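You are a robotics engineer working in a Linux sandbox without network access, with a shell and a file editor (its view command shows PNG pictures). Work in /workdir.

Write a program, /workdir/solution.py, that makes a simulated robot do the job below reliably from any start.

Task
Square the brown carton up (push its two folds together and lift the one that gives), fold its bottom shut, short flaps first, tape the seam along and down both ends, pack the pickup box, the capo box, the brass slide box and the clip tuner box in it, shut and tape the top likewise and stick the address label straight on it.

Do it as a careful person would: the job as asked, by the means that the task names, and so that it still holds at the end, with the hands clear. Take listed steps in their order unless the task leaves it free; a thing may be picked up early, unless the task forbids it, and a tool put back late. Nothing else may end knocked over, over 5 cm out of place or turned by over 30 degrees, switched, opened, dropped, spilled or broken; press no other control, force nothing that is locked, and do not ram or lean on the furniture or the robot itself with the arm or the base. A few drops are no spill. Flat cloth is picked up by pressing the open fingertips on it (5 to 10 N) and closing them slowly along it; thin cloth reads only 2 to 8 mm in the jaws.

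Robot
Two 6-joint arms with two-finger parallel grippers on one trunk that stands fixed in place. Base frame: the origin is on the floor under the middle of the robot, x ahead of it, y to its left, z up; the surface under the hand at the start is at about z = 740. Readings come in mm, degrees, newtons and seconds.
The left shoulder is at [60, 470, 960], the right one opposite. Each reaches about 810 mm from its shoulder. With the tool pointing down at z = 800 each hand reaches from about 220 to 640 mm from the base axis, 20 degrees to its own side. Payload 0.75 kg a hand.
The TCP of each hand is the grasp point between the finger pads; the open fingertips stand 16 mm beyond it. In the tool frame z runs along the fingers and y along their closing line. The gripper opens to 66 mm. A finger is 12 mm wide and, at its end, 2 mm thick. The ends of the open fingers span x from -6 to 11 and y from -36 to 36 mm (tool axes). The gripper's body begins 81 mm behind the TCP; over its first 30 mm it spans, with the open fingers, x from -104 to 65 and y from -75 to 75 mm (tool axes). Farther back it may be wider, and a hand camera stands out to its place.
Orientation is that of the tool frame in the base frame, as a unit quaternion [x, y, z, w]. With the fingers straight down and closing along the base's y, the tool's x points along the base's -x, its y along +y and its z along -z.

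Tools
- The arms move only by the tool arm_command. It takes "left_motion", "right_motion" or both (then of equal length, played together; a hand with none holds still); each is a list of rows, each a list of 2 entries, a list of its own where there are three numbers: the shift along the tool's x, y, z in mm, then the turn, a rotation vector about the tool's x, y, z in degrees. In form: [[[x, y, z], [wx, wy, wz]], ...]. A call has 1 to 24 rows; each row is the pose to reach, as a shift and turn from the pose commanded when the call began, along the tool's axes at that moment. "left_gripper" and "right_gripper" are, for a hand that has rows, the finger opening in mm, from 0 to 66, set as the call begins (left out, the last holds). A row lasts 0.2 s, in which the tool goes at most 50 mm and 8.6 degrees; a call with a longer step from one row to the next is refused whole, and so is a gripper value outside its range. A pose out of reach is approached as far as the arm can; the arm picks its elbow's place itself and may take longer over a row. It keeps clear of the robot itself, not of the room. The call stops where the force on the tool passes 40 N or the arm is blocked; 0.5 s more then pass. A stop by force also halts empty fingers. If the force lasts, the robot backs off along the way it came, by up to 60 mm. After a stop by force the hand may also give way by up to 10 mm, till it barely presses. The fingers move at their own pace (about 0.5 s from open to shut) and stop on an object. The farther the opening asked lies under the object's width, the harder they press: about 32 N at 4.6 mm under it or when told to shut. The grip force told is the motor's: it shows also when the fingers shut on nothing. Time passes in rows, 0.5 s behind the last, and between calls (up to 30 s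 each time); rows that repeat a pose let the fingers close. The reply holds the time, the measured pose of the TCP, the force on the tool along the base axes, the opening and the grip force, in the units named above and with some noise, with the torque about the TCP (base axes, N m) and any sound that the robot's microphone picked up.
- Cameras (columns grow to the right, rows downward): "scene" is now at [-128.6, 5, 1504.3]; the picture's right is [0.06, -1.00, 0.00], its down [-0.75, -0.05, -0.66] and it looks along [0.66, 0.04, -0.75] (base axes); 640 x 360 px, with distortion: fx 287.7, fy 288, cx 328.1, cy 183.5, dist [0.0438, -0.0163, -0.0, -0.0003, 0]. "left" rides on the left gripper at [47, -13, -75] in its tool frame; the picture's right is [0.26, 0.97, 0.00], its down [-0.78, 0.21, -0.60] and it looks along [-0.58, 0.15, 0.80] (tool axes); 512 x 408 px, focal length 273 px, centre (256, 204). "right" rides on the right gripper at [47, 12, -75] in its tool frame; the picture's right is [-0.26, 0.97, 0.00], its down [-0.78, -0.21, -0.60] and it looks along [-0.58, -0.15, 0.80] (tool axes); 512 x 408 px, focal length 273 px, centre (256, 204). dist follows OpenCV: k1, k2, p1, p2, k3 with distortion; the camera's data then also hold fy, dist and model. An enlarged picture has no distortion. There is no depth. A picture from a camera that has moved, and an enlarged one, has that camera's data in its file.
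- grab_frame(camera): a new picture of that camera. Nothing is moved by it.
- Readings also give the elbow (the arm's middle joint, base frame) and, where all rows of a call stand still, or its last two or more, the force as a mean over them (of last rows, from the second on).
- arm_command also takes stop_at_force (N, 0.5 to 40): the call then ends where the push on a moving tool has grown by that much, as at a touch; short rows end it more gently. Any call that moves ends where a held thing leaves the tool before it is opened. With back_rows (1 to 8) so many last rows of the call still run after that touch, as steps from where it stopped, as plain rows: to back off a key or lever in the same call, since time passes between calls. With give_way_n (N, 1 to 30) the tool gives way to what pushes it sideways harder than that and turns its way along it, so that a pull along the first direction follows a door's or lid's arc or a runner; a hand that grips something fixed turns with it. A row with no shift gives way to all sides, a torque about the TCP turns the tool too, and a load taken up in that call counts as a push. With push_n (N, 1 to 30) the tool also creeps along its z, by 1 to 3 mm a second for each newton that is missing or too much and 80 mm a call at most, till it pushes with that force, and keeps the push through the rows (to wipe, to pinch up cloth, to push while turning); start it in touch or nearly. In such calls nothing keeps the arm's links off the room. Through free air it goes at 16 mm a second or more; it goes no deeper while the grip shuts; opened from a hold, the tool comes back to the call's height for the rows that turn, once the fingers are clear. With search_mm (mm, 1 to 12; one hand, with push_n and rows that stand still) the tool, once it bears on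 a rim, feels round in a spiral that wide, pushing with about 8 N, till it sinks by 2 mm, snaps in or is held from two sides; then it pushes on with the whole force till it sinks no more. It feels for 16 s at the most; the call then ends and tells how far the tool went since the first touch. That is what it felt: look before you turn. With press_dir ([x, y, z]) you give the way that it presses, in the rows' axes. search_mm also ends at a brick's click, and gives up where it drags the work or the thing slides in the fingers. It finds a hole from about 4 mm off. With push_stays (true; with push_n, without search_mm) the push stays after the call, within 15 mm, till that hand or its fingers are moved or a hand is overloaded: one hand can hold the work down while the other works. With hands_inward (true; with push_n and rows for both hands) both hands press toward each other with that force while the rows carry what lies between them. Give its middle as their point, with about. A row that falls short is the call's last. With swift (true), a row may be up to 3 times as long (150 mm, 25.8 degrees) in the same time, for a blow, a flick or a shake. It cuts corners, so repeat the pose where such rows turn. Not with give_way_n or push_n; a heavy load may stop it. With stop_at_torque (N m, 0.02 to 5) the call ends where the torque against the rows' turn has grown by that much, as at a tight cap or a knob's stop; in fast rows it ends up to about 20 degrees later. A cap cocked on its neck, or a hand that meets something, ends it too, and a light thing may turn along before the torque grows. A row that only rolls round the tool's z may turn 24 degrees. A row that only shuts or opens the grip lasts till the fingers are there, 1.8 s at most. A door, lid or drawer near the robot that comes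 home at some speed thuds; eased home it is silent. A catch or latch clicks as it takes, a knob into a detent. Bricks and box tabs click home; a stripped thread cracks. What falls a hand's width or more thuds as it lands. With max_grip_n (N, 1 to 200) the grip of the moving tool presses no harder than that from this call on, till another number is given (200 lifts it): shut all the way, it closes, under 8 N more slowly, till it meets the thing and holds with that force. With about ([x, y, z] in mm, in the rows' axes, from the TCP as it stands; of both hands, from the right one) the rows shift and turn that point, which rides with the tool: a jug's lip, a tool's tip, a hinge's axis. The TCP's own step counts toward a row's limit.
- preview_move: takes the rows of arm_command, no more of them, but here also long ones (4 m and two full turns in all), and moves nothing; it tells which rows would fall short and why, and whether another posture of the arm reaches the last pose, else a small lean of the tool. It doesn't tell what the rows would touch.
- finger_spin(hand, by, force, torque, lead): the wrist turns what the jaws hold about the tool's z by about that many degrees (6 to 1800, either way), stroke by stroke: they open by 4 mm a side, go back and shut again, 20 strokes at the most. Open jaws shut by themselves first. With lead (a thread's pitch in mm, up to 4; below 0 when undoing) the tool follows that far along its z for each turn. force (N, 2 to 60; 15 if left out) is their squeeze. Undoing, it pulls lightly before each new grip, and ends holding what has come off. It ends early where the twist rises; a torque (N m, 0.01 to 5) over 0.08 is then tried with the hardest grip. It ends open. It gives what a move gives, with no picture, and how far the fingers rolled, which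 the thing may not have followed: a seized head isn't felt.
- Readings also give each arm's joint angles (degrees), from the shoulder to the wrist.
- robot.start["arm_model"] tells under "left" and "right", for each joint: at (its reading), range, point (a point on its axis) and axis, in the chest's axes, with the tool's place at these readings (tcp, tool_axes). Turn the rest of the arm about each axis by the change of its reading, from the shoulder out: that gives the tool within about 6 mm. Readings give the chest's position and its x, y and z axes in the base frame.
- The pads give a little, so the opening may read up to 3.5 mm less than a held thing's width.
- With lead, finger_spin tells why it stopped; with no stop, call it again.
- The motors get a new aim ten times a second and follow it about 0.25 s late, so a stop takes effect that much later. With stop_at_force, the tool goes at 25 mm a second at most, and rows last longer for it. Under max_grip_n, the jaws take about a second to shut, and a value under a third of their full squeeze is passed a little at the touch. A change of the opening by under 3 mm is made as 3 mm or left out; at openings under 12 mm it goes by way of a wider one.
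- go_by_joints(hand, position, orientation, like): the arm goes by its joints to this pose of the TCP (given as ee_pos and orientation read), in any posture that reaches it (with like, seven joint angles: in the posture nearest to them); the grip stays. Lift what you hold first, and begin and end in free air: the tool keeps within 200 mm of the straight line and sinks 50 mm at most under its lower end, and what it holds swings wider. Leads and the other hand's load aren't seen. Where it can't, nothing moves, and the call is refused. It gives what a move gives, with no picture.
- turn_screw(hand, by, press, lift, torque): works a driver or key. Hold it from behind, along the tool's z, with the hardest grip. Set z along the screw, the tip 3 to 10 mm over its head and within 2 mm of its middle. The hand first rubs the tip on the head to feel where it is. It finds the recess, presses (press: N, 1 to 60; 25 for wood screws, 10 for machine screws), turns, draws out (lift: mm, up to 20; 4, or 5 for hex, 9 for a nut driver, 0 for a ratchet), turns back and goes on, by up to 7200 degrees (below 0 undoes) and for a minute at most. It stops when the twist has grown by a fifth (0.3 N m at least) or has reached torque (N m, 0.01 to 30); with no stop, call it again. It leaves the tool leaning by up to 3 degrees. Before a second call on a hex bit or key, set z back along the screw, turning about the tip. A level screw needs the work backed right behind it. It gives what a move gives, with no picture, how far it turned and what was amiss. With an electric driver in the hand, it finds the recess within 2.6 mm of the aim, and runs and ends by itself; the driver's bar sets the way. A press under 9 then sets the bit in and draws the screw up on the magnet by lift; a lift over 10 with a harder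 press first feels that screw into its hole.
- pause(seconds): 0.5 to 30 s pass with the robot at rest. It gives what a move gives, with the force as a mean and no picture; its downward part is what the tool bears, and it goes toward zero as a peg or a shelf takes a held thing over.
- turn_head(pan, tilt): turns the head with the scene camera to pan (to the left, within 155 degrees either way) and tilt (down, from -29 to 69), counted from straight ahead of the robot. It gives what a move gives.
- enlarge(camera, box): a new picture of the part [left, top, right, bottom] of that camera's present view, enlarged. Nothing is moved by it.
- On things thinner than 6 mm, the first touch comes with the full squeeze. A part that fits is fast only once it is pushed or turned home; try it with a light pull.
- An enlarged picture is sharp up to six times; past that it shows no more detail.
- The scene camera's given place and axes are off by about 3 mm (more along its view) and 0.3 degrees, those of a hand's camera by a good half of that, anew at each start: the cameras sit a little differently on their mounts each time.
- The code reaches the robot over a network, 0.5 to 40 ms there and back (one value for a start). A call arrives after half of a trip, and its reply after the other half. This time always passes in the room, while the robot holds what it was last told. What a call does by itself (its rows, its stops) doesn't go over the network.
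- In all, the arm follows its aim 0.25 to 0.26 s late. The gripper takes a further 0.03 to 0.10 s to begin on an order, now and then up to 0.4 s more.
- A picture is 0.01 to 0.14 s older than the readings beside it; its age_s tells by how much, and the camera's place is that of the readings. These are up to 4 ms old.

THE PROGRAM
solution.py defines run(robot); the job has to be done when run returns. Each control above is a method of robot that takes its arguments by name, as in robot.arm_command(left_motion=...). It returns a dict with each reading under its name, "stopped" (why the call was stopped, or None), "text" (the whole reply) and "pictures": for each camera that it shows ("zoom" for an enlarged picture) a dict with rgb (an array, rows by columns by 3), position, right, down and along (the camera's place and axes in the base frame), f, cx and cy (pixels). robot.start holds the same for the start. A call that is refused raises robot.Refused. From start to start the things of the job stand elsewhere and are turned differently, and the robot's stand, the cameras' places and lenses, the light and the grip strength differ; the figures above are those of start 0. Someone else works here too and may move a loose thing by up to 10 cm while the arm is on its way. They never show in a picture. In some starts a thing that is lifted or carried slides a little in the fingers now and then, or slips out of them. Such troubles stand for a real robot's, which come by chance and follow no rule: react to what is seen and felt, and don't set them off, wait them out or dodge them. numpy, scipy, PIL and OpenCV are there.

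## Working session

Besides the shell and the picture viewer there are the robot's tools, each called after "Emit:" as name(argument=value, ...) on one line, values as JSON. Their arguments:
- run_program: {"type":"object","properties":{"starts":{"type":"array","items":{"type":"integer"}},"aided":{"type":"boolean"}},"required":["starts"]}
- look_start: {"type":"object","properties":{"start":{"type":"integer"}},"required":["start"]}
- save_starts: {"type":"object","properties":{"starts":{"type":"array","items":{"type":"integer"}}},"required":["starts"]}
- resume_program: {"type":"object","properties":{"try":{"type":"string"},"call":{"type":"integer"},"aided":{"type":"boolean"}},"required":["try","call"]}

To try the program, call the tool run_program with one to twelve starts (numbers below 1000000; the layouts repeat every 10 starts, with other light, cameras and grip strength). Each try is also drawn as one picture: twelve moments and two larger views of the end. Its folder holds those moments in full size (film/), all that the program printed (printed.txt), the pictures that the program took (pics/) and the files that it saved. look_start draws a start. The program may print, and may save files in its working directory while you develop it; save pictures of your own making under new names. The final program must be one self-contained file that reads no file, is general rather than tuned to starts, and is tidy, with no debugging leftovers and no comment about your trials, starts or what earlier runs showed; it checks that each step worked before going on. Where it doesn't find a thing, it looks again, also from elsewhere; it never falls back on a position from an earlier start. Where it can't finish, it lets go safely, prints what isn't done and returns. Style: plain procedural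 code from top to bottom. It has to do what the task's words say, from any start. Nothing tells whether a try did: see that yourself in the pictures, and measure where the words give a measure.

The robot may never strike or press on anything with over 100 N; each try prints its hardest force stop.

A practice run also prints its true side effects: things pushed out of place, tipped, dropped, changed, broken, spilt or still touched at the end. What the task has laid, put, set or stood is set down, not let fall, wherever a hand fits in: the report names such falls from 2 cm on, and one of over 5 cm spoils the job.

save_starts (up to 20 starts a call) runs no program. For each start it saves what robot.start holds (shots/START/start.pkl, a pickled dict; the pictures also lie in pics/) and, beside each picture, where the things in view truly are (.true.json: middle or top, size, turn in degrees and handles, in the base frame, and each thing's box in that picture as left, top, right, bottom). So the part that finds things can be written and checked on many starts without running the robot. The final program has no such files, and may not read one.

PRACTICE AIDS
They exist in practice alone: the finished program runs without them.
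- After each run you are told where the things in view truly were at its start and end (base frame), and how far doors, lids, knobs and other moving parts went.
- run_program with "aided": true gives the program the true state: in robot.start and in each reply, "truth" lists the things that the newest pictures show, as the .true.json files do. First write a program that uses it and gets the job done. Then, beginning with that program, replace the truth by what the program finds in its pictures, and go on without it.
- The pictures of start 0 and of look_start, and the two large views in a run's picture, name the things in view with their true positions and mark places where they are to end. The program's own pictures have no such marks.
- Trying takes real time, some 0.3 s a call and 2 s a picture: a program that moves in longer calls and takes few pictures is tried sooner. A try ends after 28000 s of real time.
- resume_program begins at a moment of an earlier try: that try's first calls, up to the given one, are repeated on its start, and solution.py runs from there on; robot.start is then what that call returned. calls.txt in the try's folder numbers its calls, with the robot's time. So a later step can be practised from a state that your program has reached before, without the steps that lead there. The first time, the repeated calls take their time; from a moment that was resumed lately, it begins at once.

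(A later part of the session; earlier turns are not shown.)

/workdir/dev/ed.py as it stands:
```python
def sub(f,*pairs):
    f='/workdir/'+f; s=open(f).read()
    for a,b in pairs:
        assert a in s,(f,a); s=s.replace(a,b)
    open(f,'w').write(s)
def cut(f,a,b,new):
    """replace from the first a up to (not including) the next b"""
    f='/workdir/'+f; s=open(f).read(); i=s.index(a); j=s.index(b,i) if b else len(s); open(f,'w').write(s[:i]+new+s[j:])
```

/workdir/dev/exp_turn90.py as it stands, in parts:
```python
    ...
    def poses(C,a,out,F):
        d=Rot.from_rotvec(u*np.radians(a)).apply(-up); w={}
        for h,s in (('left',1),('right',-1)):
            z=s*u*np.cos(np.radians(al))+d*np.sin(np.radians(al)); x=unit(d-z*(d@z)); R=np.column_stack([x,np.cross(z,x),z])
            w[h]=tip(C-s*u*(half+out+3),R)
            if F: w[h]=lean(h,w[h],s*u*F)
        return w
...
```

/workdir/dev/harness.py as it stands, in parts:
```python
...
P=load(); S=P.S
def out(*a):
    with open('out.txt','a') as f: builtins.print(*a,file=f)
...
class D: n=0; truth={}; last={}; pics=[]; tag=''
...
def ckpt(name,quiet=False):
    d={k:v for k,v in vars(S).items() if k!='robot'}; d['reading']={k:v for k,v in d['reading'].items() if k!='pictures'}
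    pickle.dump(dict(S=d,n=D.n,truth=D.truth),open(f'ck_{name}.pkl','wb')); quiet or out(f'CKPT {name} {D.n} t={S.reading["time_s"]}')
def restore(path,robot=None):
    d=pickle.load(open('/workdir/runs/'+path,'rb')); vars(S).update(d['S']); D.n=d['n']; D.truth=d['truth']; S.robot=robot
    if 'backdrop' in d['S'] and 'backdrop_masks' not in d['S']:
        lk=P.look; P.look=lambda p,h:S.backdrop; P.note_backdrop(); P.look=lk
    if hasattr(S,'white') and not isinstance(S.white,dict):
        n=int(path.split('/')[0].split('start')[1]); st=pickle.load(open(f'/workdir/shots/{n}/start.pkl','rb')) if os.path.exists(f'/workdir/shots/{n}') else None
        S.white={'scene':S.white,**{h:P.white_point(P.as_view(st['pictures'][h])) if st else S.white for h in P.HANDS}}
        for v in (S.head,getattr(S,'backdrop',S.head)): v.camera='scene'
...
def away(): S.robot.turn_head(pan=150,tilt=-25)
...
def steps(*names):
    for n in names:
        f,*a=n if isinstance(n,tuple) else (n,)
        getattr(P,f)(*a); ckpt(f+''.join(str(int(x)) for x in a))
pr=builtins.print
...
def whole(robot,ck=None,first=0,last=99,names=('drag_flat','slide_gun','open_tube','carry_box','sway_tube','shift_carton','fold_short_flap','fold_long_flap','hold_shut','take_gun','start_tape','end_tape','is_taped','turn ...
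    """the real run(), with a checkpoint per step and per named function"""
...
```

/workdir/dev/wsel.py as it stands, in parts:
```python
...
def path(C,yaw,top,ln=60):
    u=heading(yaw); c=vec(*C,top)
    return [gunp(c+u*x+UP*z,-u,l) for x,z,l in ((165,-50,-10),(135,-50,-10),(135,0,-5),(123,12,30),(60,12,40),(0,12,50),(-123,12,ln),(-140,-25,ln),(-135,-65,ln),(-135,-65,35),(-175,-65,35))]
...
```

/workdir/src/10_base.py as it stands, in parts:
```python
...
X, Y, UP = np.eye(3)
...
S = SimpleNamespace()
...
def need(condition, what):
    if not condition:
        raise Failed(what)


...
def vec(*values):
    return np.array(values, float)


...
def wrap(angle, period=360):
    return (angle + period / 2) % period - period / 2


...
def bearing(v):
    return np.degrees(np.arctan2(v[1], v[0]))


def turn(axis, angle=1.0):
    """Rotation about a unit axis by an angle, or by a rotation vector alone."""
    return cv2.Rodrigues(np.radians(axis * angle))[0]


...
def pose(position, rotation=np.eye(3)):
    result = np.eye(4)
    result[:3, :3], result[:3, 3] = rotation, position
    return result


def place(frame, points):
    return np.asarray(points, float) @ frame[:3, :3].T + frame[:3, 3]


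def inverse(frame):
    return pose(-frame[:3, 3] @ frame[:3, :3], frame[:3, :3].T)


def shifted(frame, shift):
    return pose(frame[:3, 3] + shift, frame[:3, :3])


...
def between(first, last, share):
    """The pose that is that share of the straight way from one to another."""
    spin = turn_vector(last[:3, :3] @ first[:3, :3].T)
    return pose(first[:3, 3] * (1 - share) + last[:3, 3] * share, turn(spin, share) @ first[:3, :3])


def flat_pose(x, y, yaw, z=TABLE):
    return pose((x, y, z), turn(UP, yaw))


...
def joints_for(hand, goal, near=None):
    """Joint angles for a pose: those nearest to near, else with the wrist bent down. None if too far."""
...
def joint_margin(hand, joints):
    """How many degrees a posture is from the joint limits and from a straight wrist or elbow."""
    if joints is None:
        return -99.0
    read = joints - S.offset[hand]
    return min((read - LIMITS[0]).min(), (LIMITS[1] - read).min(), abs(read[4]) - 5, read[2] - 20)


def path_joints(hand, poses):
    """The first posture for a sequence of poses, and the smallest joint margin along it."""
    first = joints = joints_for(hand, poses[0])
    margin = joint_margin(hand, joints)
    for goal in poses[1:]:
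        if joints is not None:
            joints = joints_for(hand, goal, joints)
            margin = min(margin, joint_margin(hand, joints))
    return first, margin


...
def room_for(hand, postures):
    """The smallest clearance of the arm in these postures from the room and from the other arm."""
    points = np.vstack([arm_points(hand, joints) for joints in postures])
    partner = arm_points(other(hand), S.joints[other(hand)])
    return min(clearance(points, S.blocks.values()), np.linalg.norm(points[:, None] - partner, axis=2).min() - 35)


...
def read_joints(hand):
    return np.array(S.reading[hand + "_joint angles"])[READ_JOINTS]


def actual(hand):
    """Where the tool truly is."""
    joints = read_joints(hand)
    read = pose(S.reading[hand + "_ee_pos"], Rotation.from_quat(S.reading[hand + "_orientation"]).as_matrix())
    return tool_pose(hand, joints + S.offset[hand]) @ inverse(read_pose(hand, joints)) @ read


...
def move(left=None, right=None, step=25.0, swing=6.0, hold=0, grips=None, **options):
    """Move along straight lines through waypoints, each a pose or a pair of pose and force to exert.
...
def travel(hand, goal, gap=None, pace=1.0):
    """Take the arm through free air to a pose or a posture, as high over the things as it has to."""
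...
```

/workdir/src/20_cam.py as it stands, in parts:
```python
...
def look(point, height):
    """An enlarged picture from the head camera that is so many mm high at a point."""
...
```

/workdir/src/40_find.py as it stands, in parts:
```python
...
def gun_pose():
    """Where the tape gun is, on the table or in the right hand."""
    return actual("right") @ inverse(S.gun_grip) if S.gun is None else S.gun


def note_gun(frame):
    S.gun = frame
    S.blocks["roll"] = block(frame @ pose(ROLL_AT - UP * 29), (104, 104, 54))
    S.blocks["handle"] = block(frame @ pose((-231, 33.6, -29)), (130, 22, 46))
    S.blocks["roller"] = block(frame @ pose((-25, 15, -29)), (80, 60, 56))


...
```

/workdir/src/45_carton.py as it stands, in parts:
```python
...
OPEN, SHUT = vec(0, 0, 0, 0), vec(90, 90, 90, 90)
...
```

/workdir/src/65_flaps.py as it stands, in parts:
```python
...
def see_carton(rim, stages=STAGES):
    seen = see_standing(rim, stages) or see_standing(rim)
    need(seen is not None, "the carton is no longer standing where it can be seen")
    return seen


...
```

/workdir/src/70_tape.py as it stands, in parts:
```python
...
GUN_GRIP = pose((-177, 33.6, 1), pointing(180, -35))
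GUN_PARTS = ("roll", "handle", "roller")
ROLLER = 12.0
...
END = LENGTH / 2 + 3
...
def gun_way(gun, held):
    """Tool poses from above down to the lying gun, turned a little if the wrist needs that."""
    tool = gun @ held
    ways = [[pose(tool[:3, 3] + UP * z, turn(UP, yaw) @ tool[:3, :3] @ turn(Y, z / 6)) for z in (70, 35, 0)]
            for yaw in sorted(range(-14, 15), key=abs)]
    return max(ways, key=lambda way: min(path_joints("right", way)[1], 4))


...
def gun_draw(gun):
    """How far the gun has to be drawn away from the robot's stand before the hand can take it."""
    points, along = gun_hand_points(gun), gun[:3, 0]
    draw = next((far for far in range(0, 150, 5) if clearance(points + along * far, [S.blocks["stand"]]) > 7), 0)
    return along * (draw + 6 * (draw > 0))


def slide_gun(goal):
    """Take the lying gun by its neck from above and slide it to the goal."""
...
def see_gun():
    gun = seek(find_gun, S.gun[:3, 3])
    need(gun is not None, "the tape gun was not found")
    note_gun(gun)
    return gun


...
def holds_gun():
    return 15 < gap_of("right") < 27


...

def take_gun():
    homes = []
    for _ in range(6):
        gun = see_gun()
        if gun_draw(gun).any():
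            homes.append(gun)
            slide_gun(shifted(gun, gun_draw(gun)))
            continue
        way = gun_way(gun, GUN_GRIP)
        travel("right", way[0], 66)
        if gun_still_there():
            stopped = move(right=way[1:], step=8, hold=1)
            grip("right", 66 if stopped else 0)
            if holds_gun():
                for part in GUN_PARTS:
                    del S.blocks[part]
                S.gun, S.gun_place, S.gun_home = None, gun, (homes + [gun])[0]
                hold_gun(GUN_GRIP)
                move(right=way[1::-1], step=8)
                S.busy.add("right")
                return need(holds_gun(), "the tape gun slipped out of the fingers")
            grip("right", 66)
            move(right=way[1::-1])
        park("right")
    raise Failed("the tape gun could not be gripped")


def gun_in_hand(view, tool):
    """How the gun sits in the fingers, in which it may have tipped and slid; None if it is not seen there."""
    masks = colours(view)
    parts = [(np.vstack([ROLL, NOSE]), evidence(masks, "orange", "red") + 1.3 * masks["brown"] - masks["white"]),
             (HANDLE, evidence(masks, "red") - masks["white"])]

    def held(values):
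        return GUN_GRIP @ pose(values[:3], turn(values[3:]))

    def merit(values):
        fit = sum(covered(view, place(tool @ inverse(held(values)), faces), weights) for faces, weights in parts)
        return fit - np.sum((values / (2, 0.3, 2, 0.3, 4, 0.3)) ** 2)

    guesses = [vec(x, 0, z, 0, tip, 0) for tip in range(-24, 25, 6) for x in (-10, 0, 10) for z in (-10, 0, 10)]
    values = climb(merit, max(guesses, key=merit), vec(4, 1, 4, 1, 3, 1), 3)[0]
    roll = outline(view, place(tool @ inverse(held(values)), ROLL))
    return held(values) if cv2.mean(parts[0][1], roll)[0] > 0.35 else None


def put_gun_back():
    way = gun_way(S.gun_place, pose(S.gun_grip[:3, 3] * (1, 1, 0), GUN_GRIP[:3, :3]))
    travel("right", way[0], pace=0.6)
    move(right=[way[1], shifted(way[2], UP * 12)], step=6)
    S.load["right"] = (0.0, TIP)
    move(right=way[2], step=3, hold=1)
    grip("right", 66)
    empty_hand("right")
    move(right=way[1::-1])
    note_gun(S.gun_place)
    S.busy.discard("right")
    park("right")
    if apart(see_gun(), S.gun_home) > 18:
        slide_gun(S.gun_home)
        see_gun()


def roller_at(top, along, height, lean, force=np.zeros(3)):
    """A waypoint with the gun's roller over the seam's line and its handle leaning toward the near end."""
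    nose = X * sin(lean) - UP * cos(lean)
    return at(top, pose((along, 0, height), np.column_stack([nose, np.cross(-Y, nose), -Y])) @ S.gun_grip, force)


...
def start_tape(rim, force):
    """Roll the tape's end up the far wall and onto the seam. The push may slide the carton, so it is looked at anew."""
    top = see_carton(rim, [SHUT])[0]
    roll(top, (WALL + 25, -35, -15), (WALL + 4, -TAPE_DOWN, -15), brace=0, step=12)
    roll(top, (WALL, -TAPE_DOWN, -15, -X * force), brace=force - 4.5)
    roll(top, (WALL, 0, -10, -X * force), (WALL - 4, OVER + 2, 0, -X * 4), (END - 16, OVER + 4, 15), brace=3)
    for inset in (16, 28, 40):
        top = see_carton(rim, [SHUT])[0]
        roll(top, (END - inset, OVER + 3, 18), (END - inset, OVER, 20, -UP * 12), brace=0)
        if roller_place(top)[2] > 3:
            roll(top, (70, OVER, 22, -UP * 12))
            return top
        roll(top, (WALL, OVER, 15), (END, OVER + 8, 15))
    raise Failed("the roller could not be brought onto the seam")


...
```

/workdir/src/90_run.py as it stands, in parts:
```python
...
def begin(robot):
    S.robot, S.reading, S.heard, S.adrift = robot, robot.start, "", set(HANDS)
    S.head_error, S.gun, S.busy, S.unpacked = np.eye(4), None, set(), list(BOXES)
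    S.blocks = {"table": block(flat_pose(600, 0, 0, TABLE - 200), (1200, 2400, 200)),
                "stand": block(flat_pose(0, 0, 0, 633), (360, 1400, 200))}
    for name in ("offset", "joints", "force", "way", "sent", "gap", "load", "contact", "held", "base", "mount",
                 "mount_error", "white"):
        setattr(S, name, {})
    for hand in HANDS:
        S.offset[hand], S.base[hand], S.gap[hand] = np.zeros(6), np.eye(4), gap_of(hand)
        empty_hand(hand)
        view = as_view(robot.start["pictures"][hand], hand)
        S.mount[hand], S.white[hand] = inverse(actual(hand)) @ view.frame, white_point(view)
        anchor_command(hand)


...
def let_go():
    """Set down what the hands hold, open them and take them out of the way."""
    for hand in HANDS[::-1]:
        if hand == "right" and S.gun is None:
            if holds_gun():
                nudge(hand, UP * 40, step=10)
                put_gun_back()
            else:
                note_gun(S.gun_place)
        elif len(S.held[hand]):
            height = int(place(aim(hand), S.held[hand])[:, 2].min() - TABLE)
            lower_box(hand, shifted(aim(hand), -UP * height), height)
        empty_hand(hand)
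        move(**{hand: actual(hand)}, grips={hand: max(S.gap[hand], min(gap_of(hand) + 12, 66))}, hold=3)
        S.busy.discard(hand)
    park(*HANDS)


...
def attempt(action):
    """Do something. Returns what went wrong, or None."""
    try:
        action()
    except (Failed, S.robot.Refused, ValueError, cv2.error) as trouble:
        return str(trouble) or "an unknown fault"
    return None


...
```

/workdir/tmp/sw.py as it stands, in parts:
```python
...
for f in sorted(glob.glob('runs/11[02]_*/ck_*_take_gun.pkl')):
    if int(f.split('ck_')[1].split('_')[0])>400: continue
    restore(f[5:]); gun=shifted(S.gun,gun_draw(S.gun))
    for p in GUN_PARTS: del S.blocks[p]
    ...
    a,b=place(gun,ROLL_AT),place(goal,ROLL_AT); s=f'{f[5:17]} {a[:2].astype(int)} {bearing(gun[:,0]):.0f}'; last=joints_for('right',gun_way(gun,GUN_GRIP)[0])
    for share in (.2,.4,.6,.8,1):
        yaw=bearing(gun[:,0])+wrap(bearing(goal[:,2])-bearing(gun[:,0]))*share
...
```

```bash
cd /workdir && cat > tmp/sw2.py <<'EOF'
import sys; sys.path.insert(0,'/workdir/dev')
from harness import *
from prog import *
seen=set()
for f in sorted(glob.glob('runs/11[02]_*/ck_*_take_gun.pkl')):
    if f[16] in seen: continue
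    seen.add(f[16])
    restore(f[5:]); gun=shifted(S.gun,gun_draw(S.gun))
    top=S.blocks['carton'][0]@pose(UP*BOTTOM_UP)
    way=gun_way(gun,GUN_GRIP)
    pr(f[5:17],round(bearing(gun[:,0])),round(bearing(way[2][:,0])),joints_for('right',way[2]).round(),joints_for('right',way[0]).round(),joints_for('right',roller_at(top,END+55,40,5)[0]).round())
EOF
python tmp/sw2.py
```

```text
Traceback (most recent call last):
  File "/workdir/tmp/sw2.py", line 11, in <module>
    pr(f[5:17],round(bearing(gun[:,0])),round(bearing(way[2][:,0])),joints_for('right',way[2]).round(),joints_for('right',way[0]).round(),joints_for('right',roller_at(top,END+55,40,5)[0]).round())
                                                                                                                                                             ~~~~~~~~~^^^^^^^^^^^^^^^^^
  File "/tmp/prog_15455.py", line 1630, in roller_at
    return at(top, pose((along, 0, height), np.column_stack([nose, np.cross(-Y, nose), -Y])) @ S.gun_grip, force)
                                                                                               ^^^^^^^^^^
AttributeError: 'types.SimpleNamespace' object has no attribute 'gun_grip'
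```

```bash
cd /workdir && sed -i 's/    way=gun_way(gun,GUN_GRIP)/    way=gun_way(gun,GUN_GRIP); hold_gun(GUN_GRIP)/' tmp/sw2.py && python tmp/sw2.py
```

```text
110_start122 -4 2 [ -8.  26. 128. 145.  10.  27.] [ -9.  14. 135. 151.  17.  20.] [ 24.   5.  83.  26.  41. -38.]
110_start123 10 10 [  16.   21.  138. -169.   15.   -6.] [  16.    8.  145. -168.   20.   -7.] [ 23.   7.  80.  28.  43. -40.]
110_start124 22 22 [  0.  25. 130. 123.  15.  38.] [ -2.  14. 136. 128.  22.  33.] [ 23.   7.  81.  28.  42. -40.]
110_start125 10 4 [  14.   26.  127. -142.   10.  -28.] [  16.   14.  134. -149.   17.  -21.] [ 23.  10.  76.  30.  45. -43.]
110_start126 2 2 [  16.   27.  126. -128.   10.  -39.] [  18.   15.  132. -139.   17.  -29.] [ 23.   7.  80.  28.  43. -40.]
110_start127 10 10 [  19.   18.  148. -167.   21.   -5.] [  20.    3.  154. -163.   24.   -9.] [ 21.   9.  78.  30.  45. -43.]
110_start128 11 11 [  22.   17.  151. -164.   23.   -5.] [  24.    1.  157. -158.   26.  -11.] [ 23.   8.  79.  28.  43. -40.]
110_start129 25 25 [  1.  27. 124. 104.  14.  56.] [ -1.  16. 130. 117.  21.  43.] [ 22.  11.  75.  29.  46. -42.]
112_start201 -6 -6 [  24.   17.  152. -140.   26.  -12.] [  29.    2.  157. -128.   32.  -22.] [ 22.  12.  74.  32.  46. -46.]
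```

```bash
cd /workdir && python - <<'EOF'
s=open('tmp/sw.py').read()
s=s.replace("    if int(f.split('ck_')[1].split('_')[0])>400: continue\n","    if f[16] in seen: continue\n    seen.add(f[16])\n").replace("A,B=","seen=set(); A,B=")
s=s.replace("    for share in","    if last[3]>0: last=last*vec(1,1,1,1,-1,1)-vec(0,0,0,180,0,180)\n    for share in")
open('tmp/sw.py','w').write(s)
EOF
for a in "1 2" "1 4" "1.5 4" "2 6"; do echo $a; python tmp/sw.py $a; done
```

```text
1 2
110_start122 [ 563 -487] -4 | z80 m31 r40 d54 | z95 m45 r33 d28 | z155 m43 r30 d22 | z155 m48 r22 d19 | z140 m16 r34 d39
110_start123 [ 496 -339] 10 | z80 m32 r40 d149 | z95 m49 r27 d26 | z125 m44 r16 d19 | z140 m47 r34 d19 | z140 m20 r34 d34
110_start124 [ 528 -376] 22 | z80 m27 r40 d55 | z95 m47 r33 d31 | z125 m42 r31 d23 | z155 m46 r30 d19 | z140 m21 r28 d39
110_start125 [ 551 -346] 10 | z80 m33 r40 d132 | z125 m44 r28 d33 | z125 m37 r36 d19 | z140 m42 r34 d19 | z140 m22 r34 d34
110_start126 [ 560 -343] 2 | z80 m38 r40 d121 | z125 m43 r16 d30 | z125 m38 r37 d19 | z140 m44 r35 d19 | z140 m19 r34 d36
110_start127 [ 448 -342] 10 | z80 m30 r40 d141 | z95 m55 r20 d25 | z125 m49 r31 d19 | z140 m49 r34 d20 | z140 m22 r34 d32
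110_start128 [ 427 -330] 11 | z95 m34 r26 d137 | z110 m58 r33 d23 | z125 m52 r37 d19 | z140 m51 r33 d20 | z140 m21 r21 d33
110_start129 [ 553 -363] 25 | z80 m25 r40 d56 | z95 m43 r32 d32 | z125 m37 r25 d24 | z140 m41 r29 d19 | z140 m22 r32 d38
112_start201 [ 431 -381] -6 | z80 m32 r19 d103 | z95 m53 r33 d26 | z125 m52 r31 d20 | z155 m50 r22 d19 | z140 m25 r24 d31
1 4
110_start122 [ 563 -487] -4 | z80 m31 r40 d54 | z95 m45 r33 d28 | z125 m42 r31 d18 | z155 m49 r30 d20 | z140 m16 r19 d43
110_start123 [ 496 -339] 10 | z80 m32 r40 d149 | z95 m51 r33 d25 | z125 m49 r30 d19 | z140 m51 r34 d20 | z140 m20 r34 d33
110_start124 [ 528 -376] 22 | z80 m26 r40 d55 | z95 m48 r33 d30 | z125 m45 r31 d21 | z140 m48 r30 d21 | z140 m21 r14 d38
110_start125 [ 551 -346] 10 | z80 m33 r40 d132 | z95 m44 r30 d27 | z125 m41 r23 d19 | z140 m44 r34 d20 | z140 m22 r34 d35
110_start126 [ 560 -343] 2 | z80 m37 r40 d121 | z110 m43 r22 d27 | z125 m40 r32 d19 | z140 m46 r34 d20 | z140 m19 r34 d35
110_start127 [ 448 -342] 10 | z80 m30 r40 d141 | z95 m53 r33 d23 | z125 m56 r31 d20 | z140 m52 r34 d21 | z140 m22 r34 d30
110_start128 [ 427 -330] 11 | z80 m31 r24 d135 | z95 m53 r26 d24 | z125 m59 r31 d20 | z140 m51 r34 d21 | z140 m21 r28 d31
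110_start129 [ 553 -363] 25 | z80 m25 r40 d56 | z95 m45 r32 d31 | z125 m40 r31 d23 | z140 m43 r33 d20 | z140 m22 r29 d38
112_start201 [ 431 -381] -6 | z80 m31 r19 d103 | z95 m51 r33 d26 | z125 m60 r31 d20 | z155 m54 r35 d20 | z140 m25 r21 d29
1.5 4
110_start122 [ 563 -487] -4 | z65 m17 r34 d52 | z80 m45 r36 d28 | z110 m42 r35 d21 | z155 m47 r29 d23 | z140 m16 r19 d46
110_start123 [ 496 -339] 10 | z65 m22 r34 d120 | z95 m50 r15 d33 | z110 m47 r1 d22 | z125 m48 r26 d24 | z140 m20 r27 d43
110_start124 [ 528 -376] 22 | z65 m14 r34 d39 | z80 m45 r36 d31 | z110 m45 r24 d21 | z125 m46 r26 d24 | z140 m21 r1 d44
110_start125 [ 551 -346] 10 | z65 m21 r34 d107 | z125 m48 r27 d34 | z110 m40 r2 d20 | z125 m42 r26 d23 | z140 m22 r27 d41
110_start126 [ 560 -343] 2 | z65 m27 r29 d99 | z170 m48 r13 d39 | z110 m38 r33 d20 | z125 m43 r26 d23 | z140 m19 r27 d44
110_start127 [ 448 -342] 10 | z65 m22 r34 d110 | z125 m52 r32 d39 | z110 m54 r23 d22 | z125 m51 r26 d24 | z140 m22 r26 d40
110_start128 [ 427 -330] 11 | z80 m26 r22 d109 | z95 m48 r30 d33 | z110 m56 r21 d23 | z125 m50 r26 d24 | z140 m21 r26 d41
110_start129 [ 553 -363] 25 | z65 m13 r34 d39 | z80 m46 r35 d33 | z110 m40 r14 d22 | z125 m41 r26 d23 | z140 m22 r23 d40
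112_start201 [ 431 -381] -6 | z80 m28 r17 d79 | z80 m44 r37 d32 | z110 m56 r36 d24 | z125 m51 r26 d25 | z140 m25 r-0 d37
2 6
110_start122 [ 563 -487] -4 | z65 m15 r30 d71 | z65 m38 r28 d32 | z95 m42 r31 d25 | z125 m45 r28 d26 | z140 m16 r1 d53
110_start123 [ 496 -339] 10 | z65 m22 r30 d105 | z125 m52 r9 d39 | z140 m50 r3 d22 | z125 m49 r36 d26 | z140 m20 r26 d51
110_start124 [ 528 -376] 22 | z65 m11 r33 d58 | z65 m38 r28 d40 | z125 m47 r12 d28 | z125 m46 r35 d26 | z140 m21 r0 d52
110_start125 [ 551 -346] 10 | z65 m20 r31 d92 | z155 m51 r26 d36 | z140 m42 r6 d20 | z125 m42 r36 d25 | z140 m22 r26 d48
110_start126 [ 560 -343] 2 | z140 m35 r31 d100 | z200 m50 r20 d33 | z95 m37 r13 d19 | z125 m42 r28 d25 | z140 m19 r27 d52
110_start127 [ 448 -342] 10 | z65 m22 r34 d94 | z125 m50 r27 d43 | z140 m57 r23 d23 | z125 m52 r36 d26 | z140 m22 r24 d48
110_start128 [ 427 -330] 11 | z80 m26 r22 d96 | z80 m44 r29 d34 | z140 m58 r18 d26 | z125 m52 r36 d26 | z140 m21 r19 d49
110_start129 [ 553 -363] 25 | z65 m9 r38 d35 | z65 m37 r28 d30 | z140 m43 r3 d32 | z125 m41 r36 d25 | z140 m22 r21 d47
112_start201 [ 431 -381] -6 | z80 m29 r17 d68 | z65 m41 r28 d30 | z95 m53 r31 d27 | z125 m52 r22 d28 | z140 m25 r-1 d46
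```

```bash
cd /workdir && python - <<'EOF'
import sys; sys.path.insert(0,'dev')
from ed import *
sub('src/10_base.py',('''def path_joints(hand, poses):''','''def path_joints(hand, poses, near=None):'''),('''    first = joints = joints_for(hand, poses[0])
''','''    first = joints = joints_for(hand, poses[0], near)
'''))
sub('src/70_tape.py',('''GUN_PARTS = ''','''# From postures like this one the wrist can roll the gun the short way round to the carton.
AT_GUN = vec(0, 20, 130, -90, 0, -90)
GUN_PARTS = '''),
('''min(path_joints("right", way)[1], 4))''','''min(path_joints("right", way, AT_GUN)[1], 4))'''),
('''        travel("right", way[0], 66)
        if gun_still''','''        travel("right", joints_for("right", way[0], AT_GUN), 66)
        if gun_still'''),
('''                move(right=way[1::-1], step=8)
                S.busy.add("right")
                return need(holds_gun(), "the tape gun slipped out of the fingers")
''','''                S.busy.add("right")
                return move(right=way[1], step=8)
'''),
('''def gun_in_hand(''','''def raise_gun(goal):
    """Turn the gun upright on its way to the goal, low over the table so that it cannot fall far."""
    start, end = gun_pose() @ pose(ROLL_AT), goal @ inverse(S.gun_grip) @ pose(ROLL_AT)
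    for share in (0.2, 0.4, 0.6, 0.8, 1):
        need(holds_gun(), "the tape gun slipped out of the fingers")
        x, y, _ = between(start, end, share ** 3)[:3, 3]
        yaw = bearing(start[:, 1]) - 90 + share * wrap(bearing(end[:, 1]) - bearing(start[:, 1]))
        tool = flat_pose(x, y, yaw) @ pose(0, turn(Y, 90 * share)) @ pose(-ROLL_AT) @ S.gun_grip
        postures = (joints_for("right", shifted(tool, UP * z)) for z in range(80, 300, 15))
        free = (joints for joints in postures if joint_margin("right", joints) > 3 and room_for("right", [joints]) > 26)
        travel("right", next(free, goal), pace=0.7)
    travel("right", goal, pace=0.7)


def gun_in_hand('''),
('''    travel("right", way[0], pace=0.6)
''','''    travel("right", joints_for("right", way[0], AT_GUN), pace=0.6)
'''),
('''    take_gun()
    top = see_carton(rim, [SHUT])[0]
    travel("right", roller_at(top, END + 55, 40, 5)[0], pace=0.6)
    need(holds_gun(), "the tape gun slipped out of the fingers")
    held = gun_in_hand(look(place(top, (END + 40, 0, 170)), 400), actual("right"))
    need(held is not None, "the tape gun was lost")
''','''    top = see_carton(rim, [SHUT])[0]
    take_gun()
    raise_gun(roller_at(top, END + 55, 40, 5)[0])
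    top = see_carton(rim, [SHUT])[0]
    held = gun_in_hand(look(place(top, (END + 40, 0, 170)), 400), actual("right"))
    need(holds_gun() and held is not None, "the tape gun slipped out of the fingers")
'''))
EOF
grep -n "def see_standing" -A32 src/45_carton.py
```

```text
133:def see_standing(rim, stages=STAGES):
134-    """The standing carton's frame at the height of its hinges and its flaps' angles, or None."""
135-    view = look(vec(S.work[0, 3], -50, TABLE + rim / 2 + 40), 500)
136-    fits = [(find_standing(view, rim, flaps), flaps) for flaps in stages]
137-    found, flaps = max(fits, key=lambda fit: fit[0][2] if fit[0] else 0)
138-    if found is None:
139-        return None
140-    if flaps is not SHUT:
141-        flaps = flap_angles(view, found[0], rim, found[1], flaps)
142-        found = find_standing(view, rim, flaps) or found
143-    wider = 6 + 2 * max(0, -FLAP * sin(flaps.min()))
144-    S.blocks["carton"] = block(found[0], (LENGTH + wider, WIDTH + wider, rim + FLAP * cos(flaps.min()) + 3))
145-    return found[0] @ pose(UP * rim), flaps
```

```bash
cd /workdir && python - <<'EOF'
import sys; sys.path.insert(0,'dev')
from ed import *
sub('src/70_tape.py',('''    top = see_carton(rim, [SHUT])[0]
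    held = gun_in_hand''','''    held = gun_in_hand'''),
('''    homes = []
    for _ in range(6):
        gun = see_gun()
        if gun_draw(gun).any():
            homes.append(gun)
''','''    for _ in range(6):
        gun = see_gun()
        S.gun_home = gun if S.gun_home is None else S.gun_home
        if gun_draw(gun).any():
'''),
('''                S.gun, S.gun_place, S.gun_home = None, gun, (homes + [gun])[0]
''','''                S.gun = None
'''),
('''    way = gun_way(S.gun_place, pose(''','''    spot = shifted(S.gun_home, gun_draw(S.gun_home))
    way = gun_way(spot, pose('''),
('''    note_gun(S.gun_place)
''','''    note_gun(spot)
'''),
('''        slide_gun(S.gun_home)
        see_gun()
''','''        slide_gun(S.gun_home)
        see_gun()
    S.gun_home = None
'''))
sub('src/90_run.py',('note_gun(S.gun_place)','note_gun(S.gun_home)'),
('''    S.head_error, S.gun, S.busy, S.unpacked = np.eye(4), None, set(), list(BOXES)''','''    S.head_error, S.gun, S.gun_home, S.busy, S.unpacked = np.eye(4), None, None, set(), list(BOXES)'''))
sub('dev/harness.py',("    if 'backdrop' in d['S'] and","    if 'gun_home' not in d['S'] or 'gun_place' in d['S']: S.gun_home=None if S.gun is not None else S.gun_home\n    if 'backdrop' in d['S'] and"))
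EOF
grep -n "S.gun is None\|S.gun is not None" src/*.py
cat > tmp/drop.py <<'EOF'
import sys; sys.path.insert(0,'/workdir/dev')
from harness import *
def dropper(robot,at=None):
    """practice only: open the fingers part-way through the gun's travel"""
    rng=np.random.default_rng(int(abs(robot.start['left_ee_pos'][0]*10+robot.start['right_ee_pos'][1]*1000)))
    at=rng.uniform(.5,5) if at is None else at
    play=P.play; leg=[0]
    def w(steps,grips,options):
        names=[f.name for f in traceback.extract_stack()]
        if 'raise_gun' in names and names[-2]=='travel':
            leg[0]+=1; r=steps['right']
            if leg[0]==int(at)+1:
                k=max(1,min(int(len(r)*(at%1)),len(r)-2))
                play({'right':r[:k]},{},{}); G=P.gun_pose(); out('DROP at',round(at,2),'roll at',P.place(G,P.ROLL_AT),'x',G[:3,0],'z',G[:3,2])
                play({'right':r[k:k+1]*3},{'right':30},{}); play({'right':r[k:k+1]*3},{'right':0},{})
                return play({'right':r[k+1:]},{},{})
            res=play(steps,grips,options); d=P.read_joints('right')+S.offset['right']-S.joints['right']
            if abs(d).max()>4: out('leg',leg[0],len(r),'joint diff',d)
            return res
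        return play(steps,grips,options)
    P.play=w
EOF
cat > solution.py <<'EOF'
import sys; sys.path.insert(0,'/workdir/dev'); sys.path.insert(0,'/workdir/tmp')
from harness import *
from drop import dropper
def run(robot):
    dropper(robot)
    lg=P.let_go
    class Stop(BaseException): pass
    def let_go():
        lg()
        if getattr(S,'gun_home',None) is None: return
        ckpt(f'{D.n}_dropped')
        D.tag='peek'; P.look(P.vec(500,-300,760),620); out({k:v for k,v in D.last.get('tape gun',{}).items() if k!='box'})
        raise Stop()
    P.let_go=let_go
    try: whole(robot,last=4,gaze=False)
    except Stop: pass
    away()
EOF
```

```text
src/40_find.py:53:    if S.gun is not None:
src/40_find.py:116:    return actual("right") @ inverse(S.gun_grip) if S.gun is None else S.gun
src/90_run.py:28:        if hand == "right" and S.gun is None:
```

```bash
cd /workdir && python - <<'EOF'
import sys; sys.path.insert(0,'dev')
from ed import *
sub('src/90_run.py',('''        if hand == "right" and S.gun is None:''','''        if hand == "right" and S.gun is None and S.gun_home is not None:'''),
('''    except (Failed, S.robot.Refused, ValueError, cv2.error) as trouble:
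        return str(trouble) or "an unknown fault"''','''    except Exception as trouble:
        return str(trouble) or type(trouble).__name__'''))
EOF
python -c "
import sys; sys.path.insert(0,'dev')
import harness"
```

```text
(no output)
```

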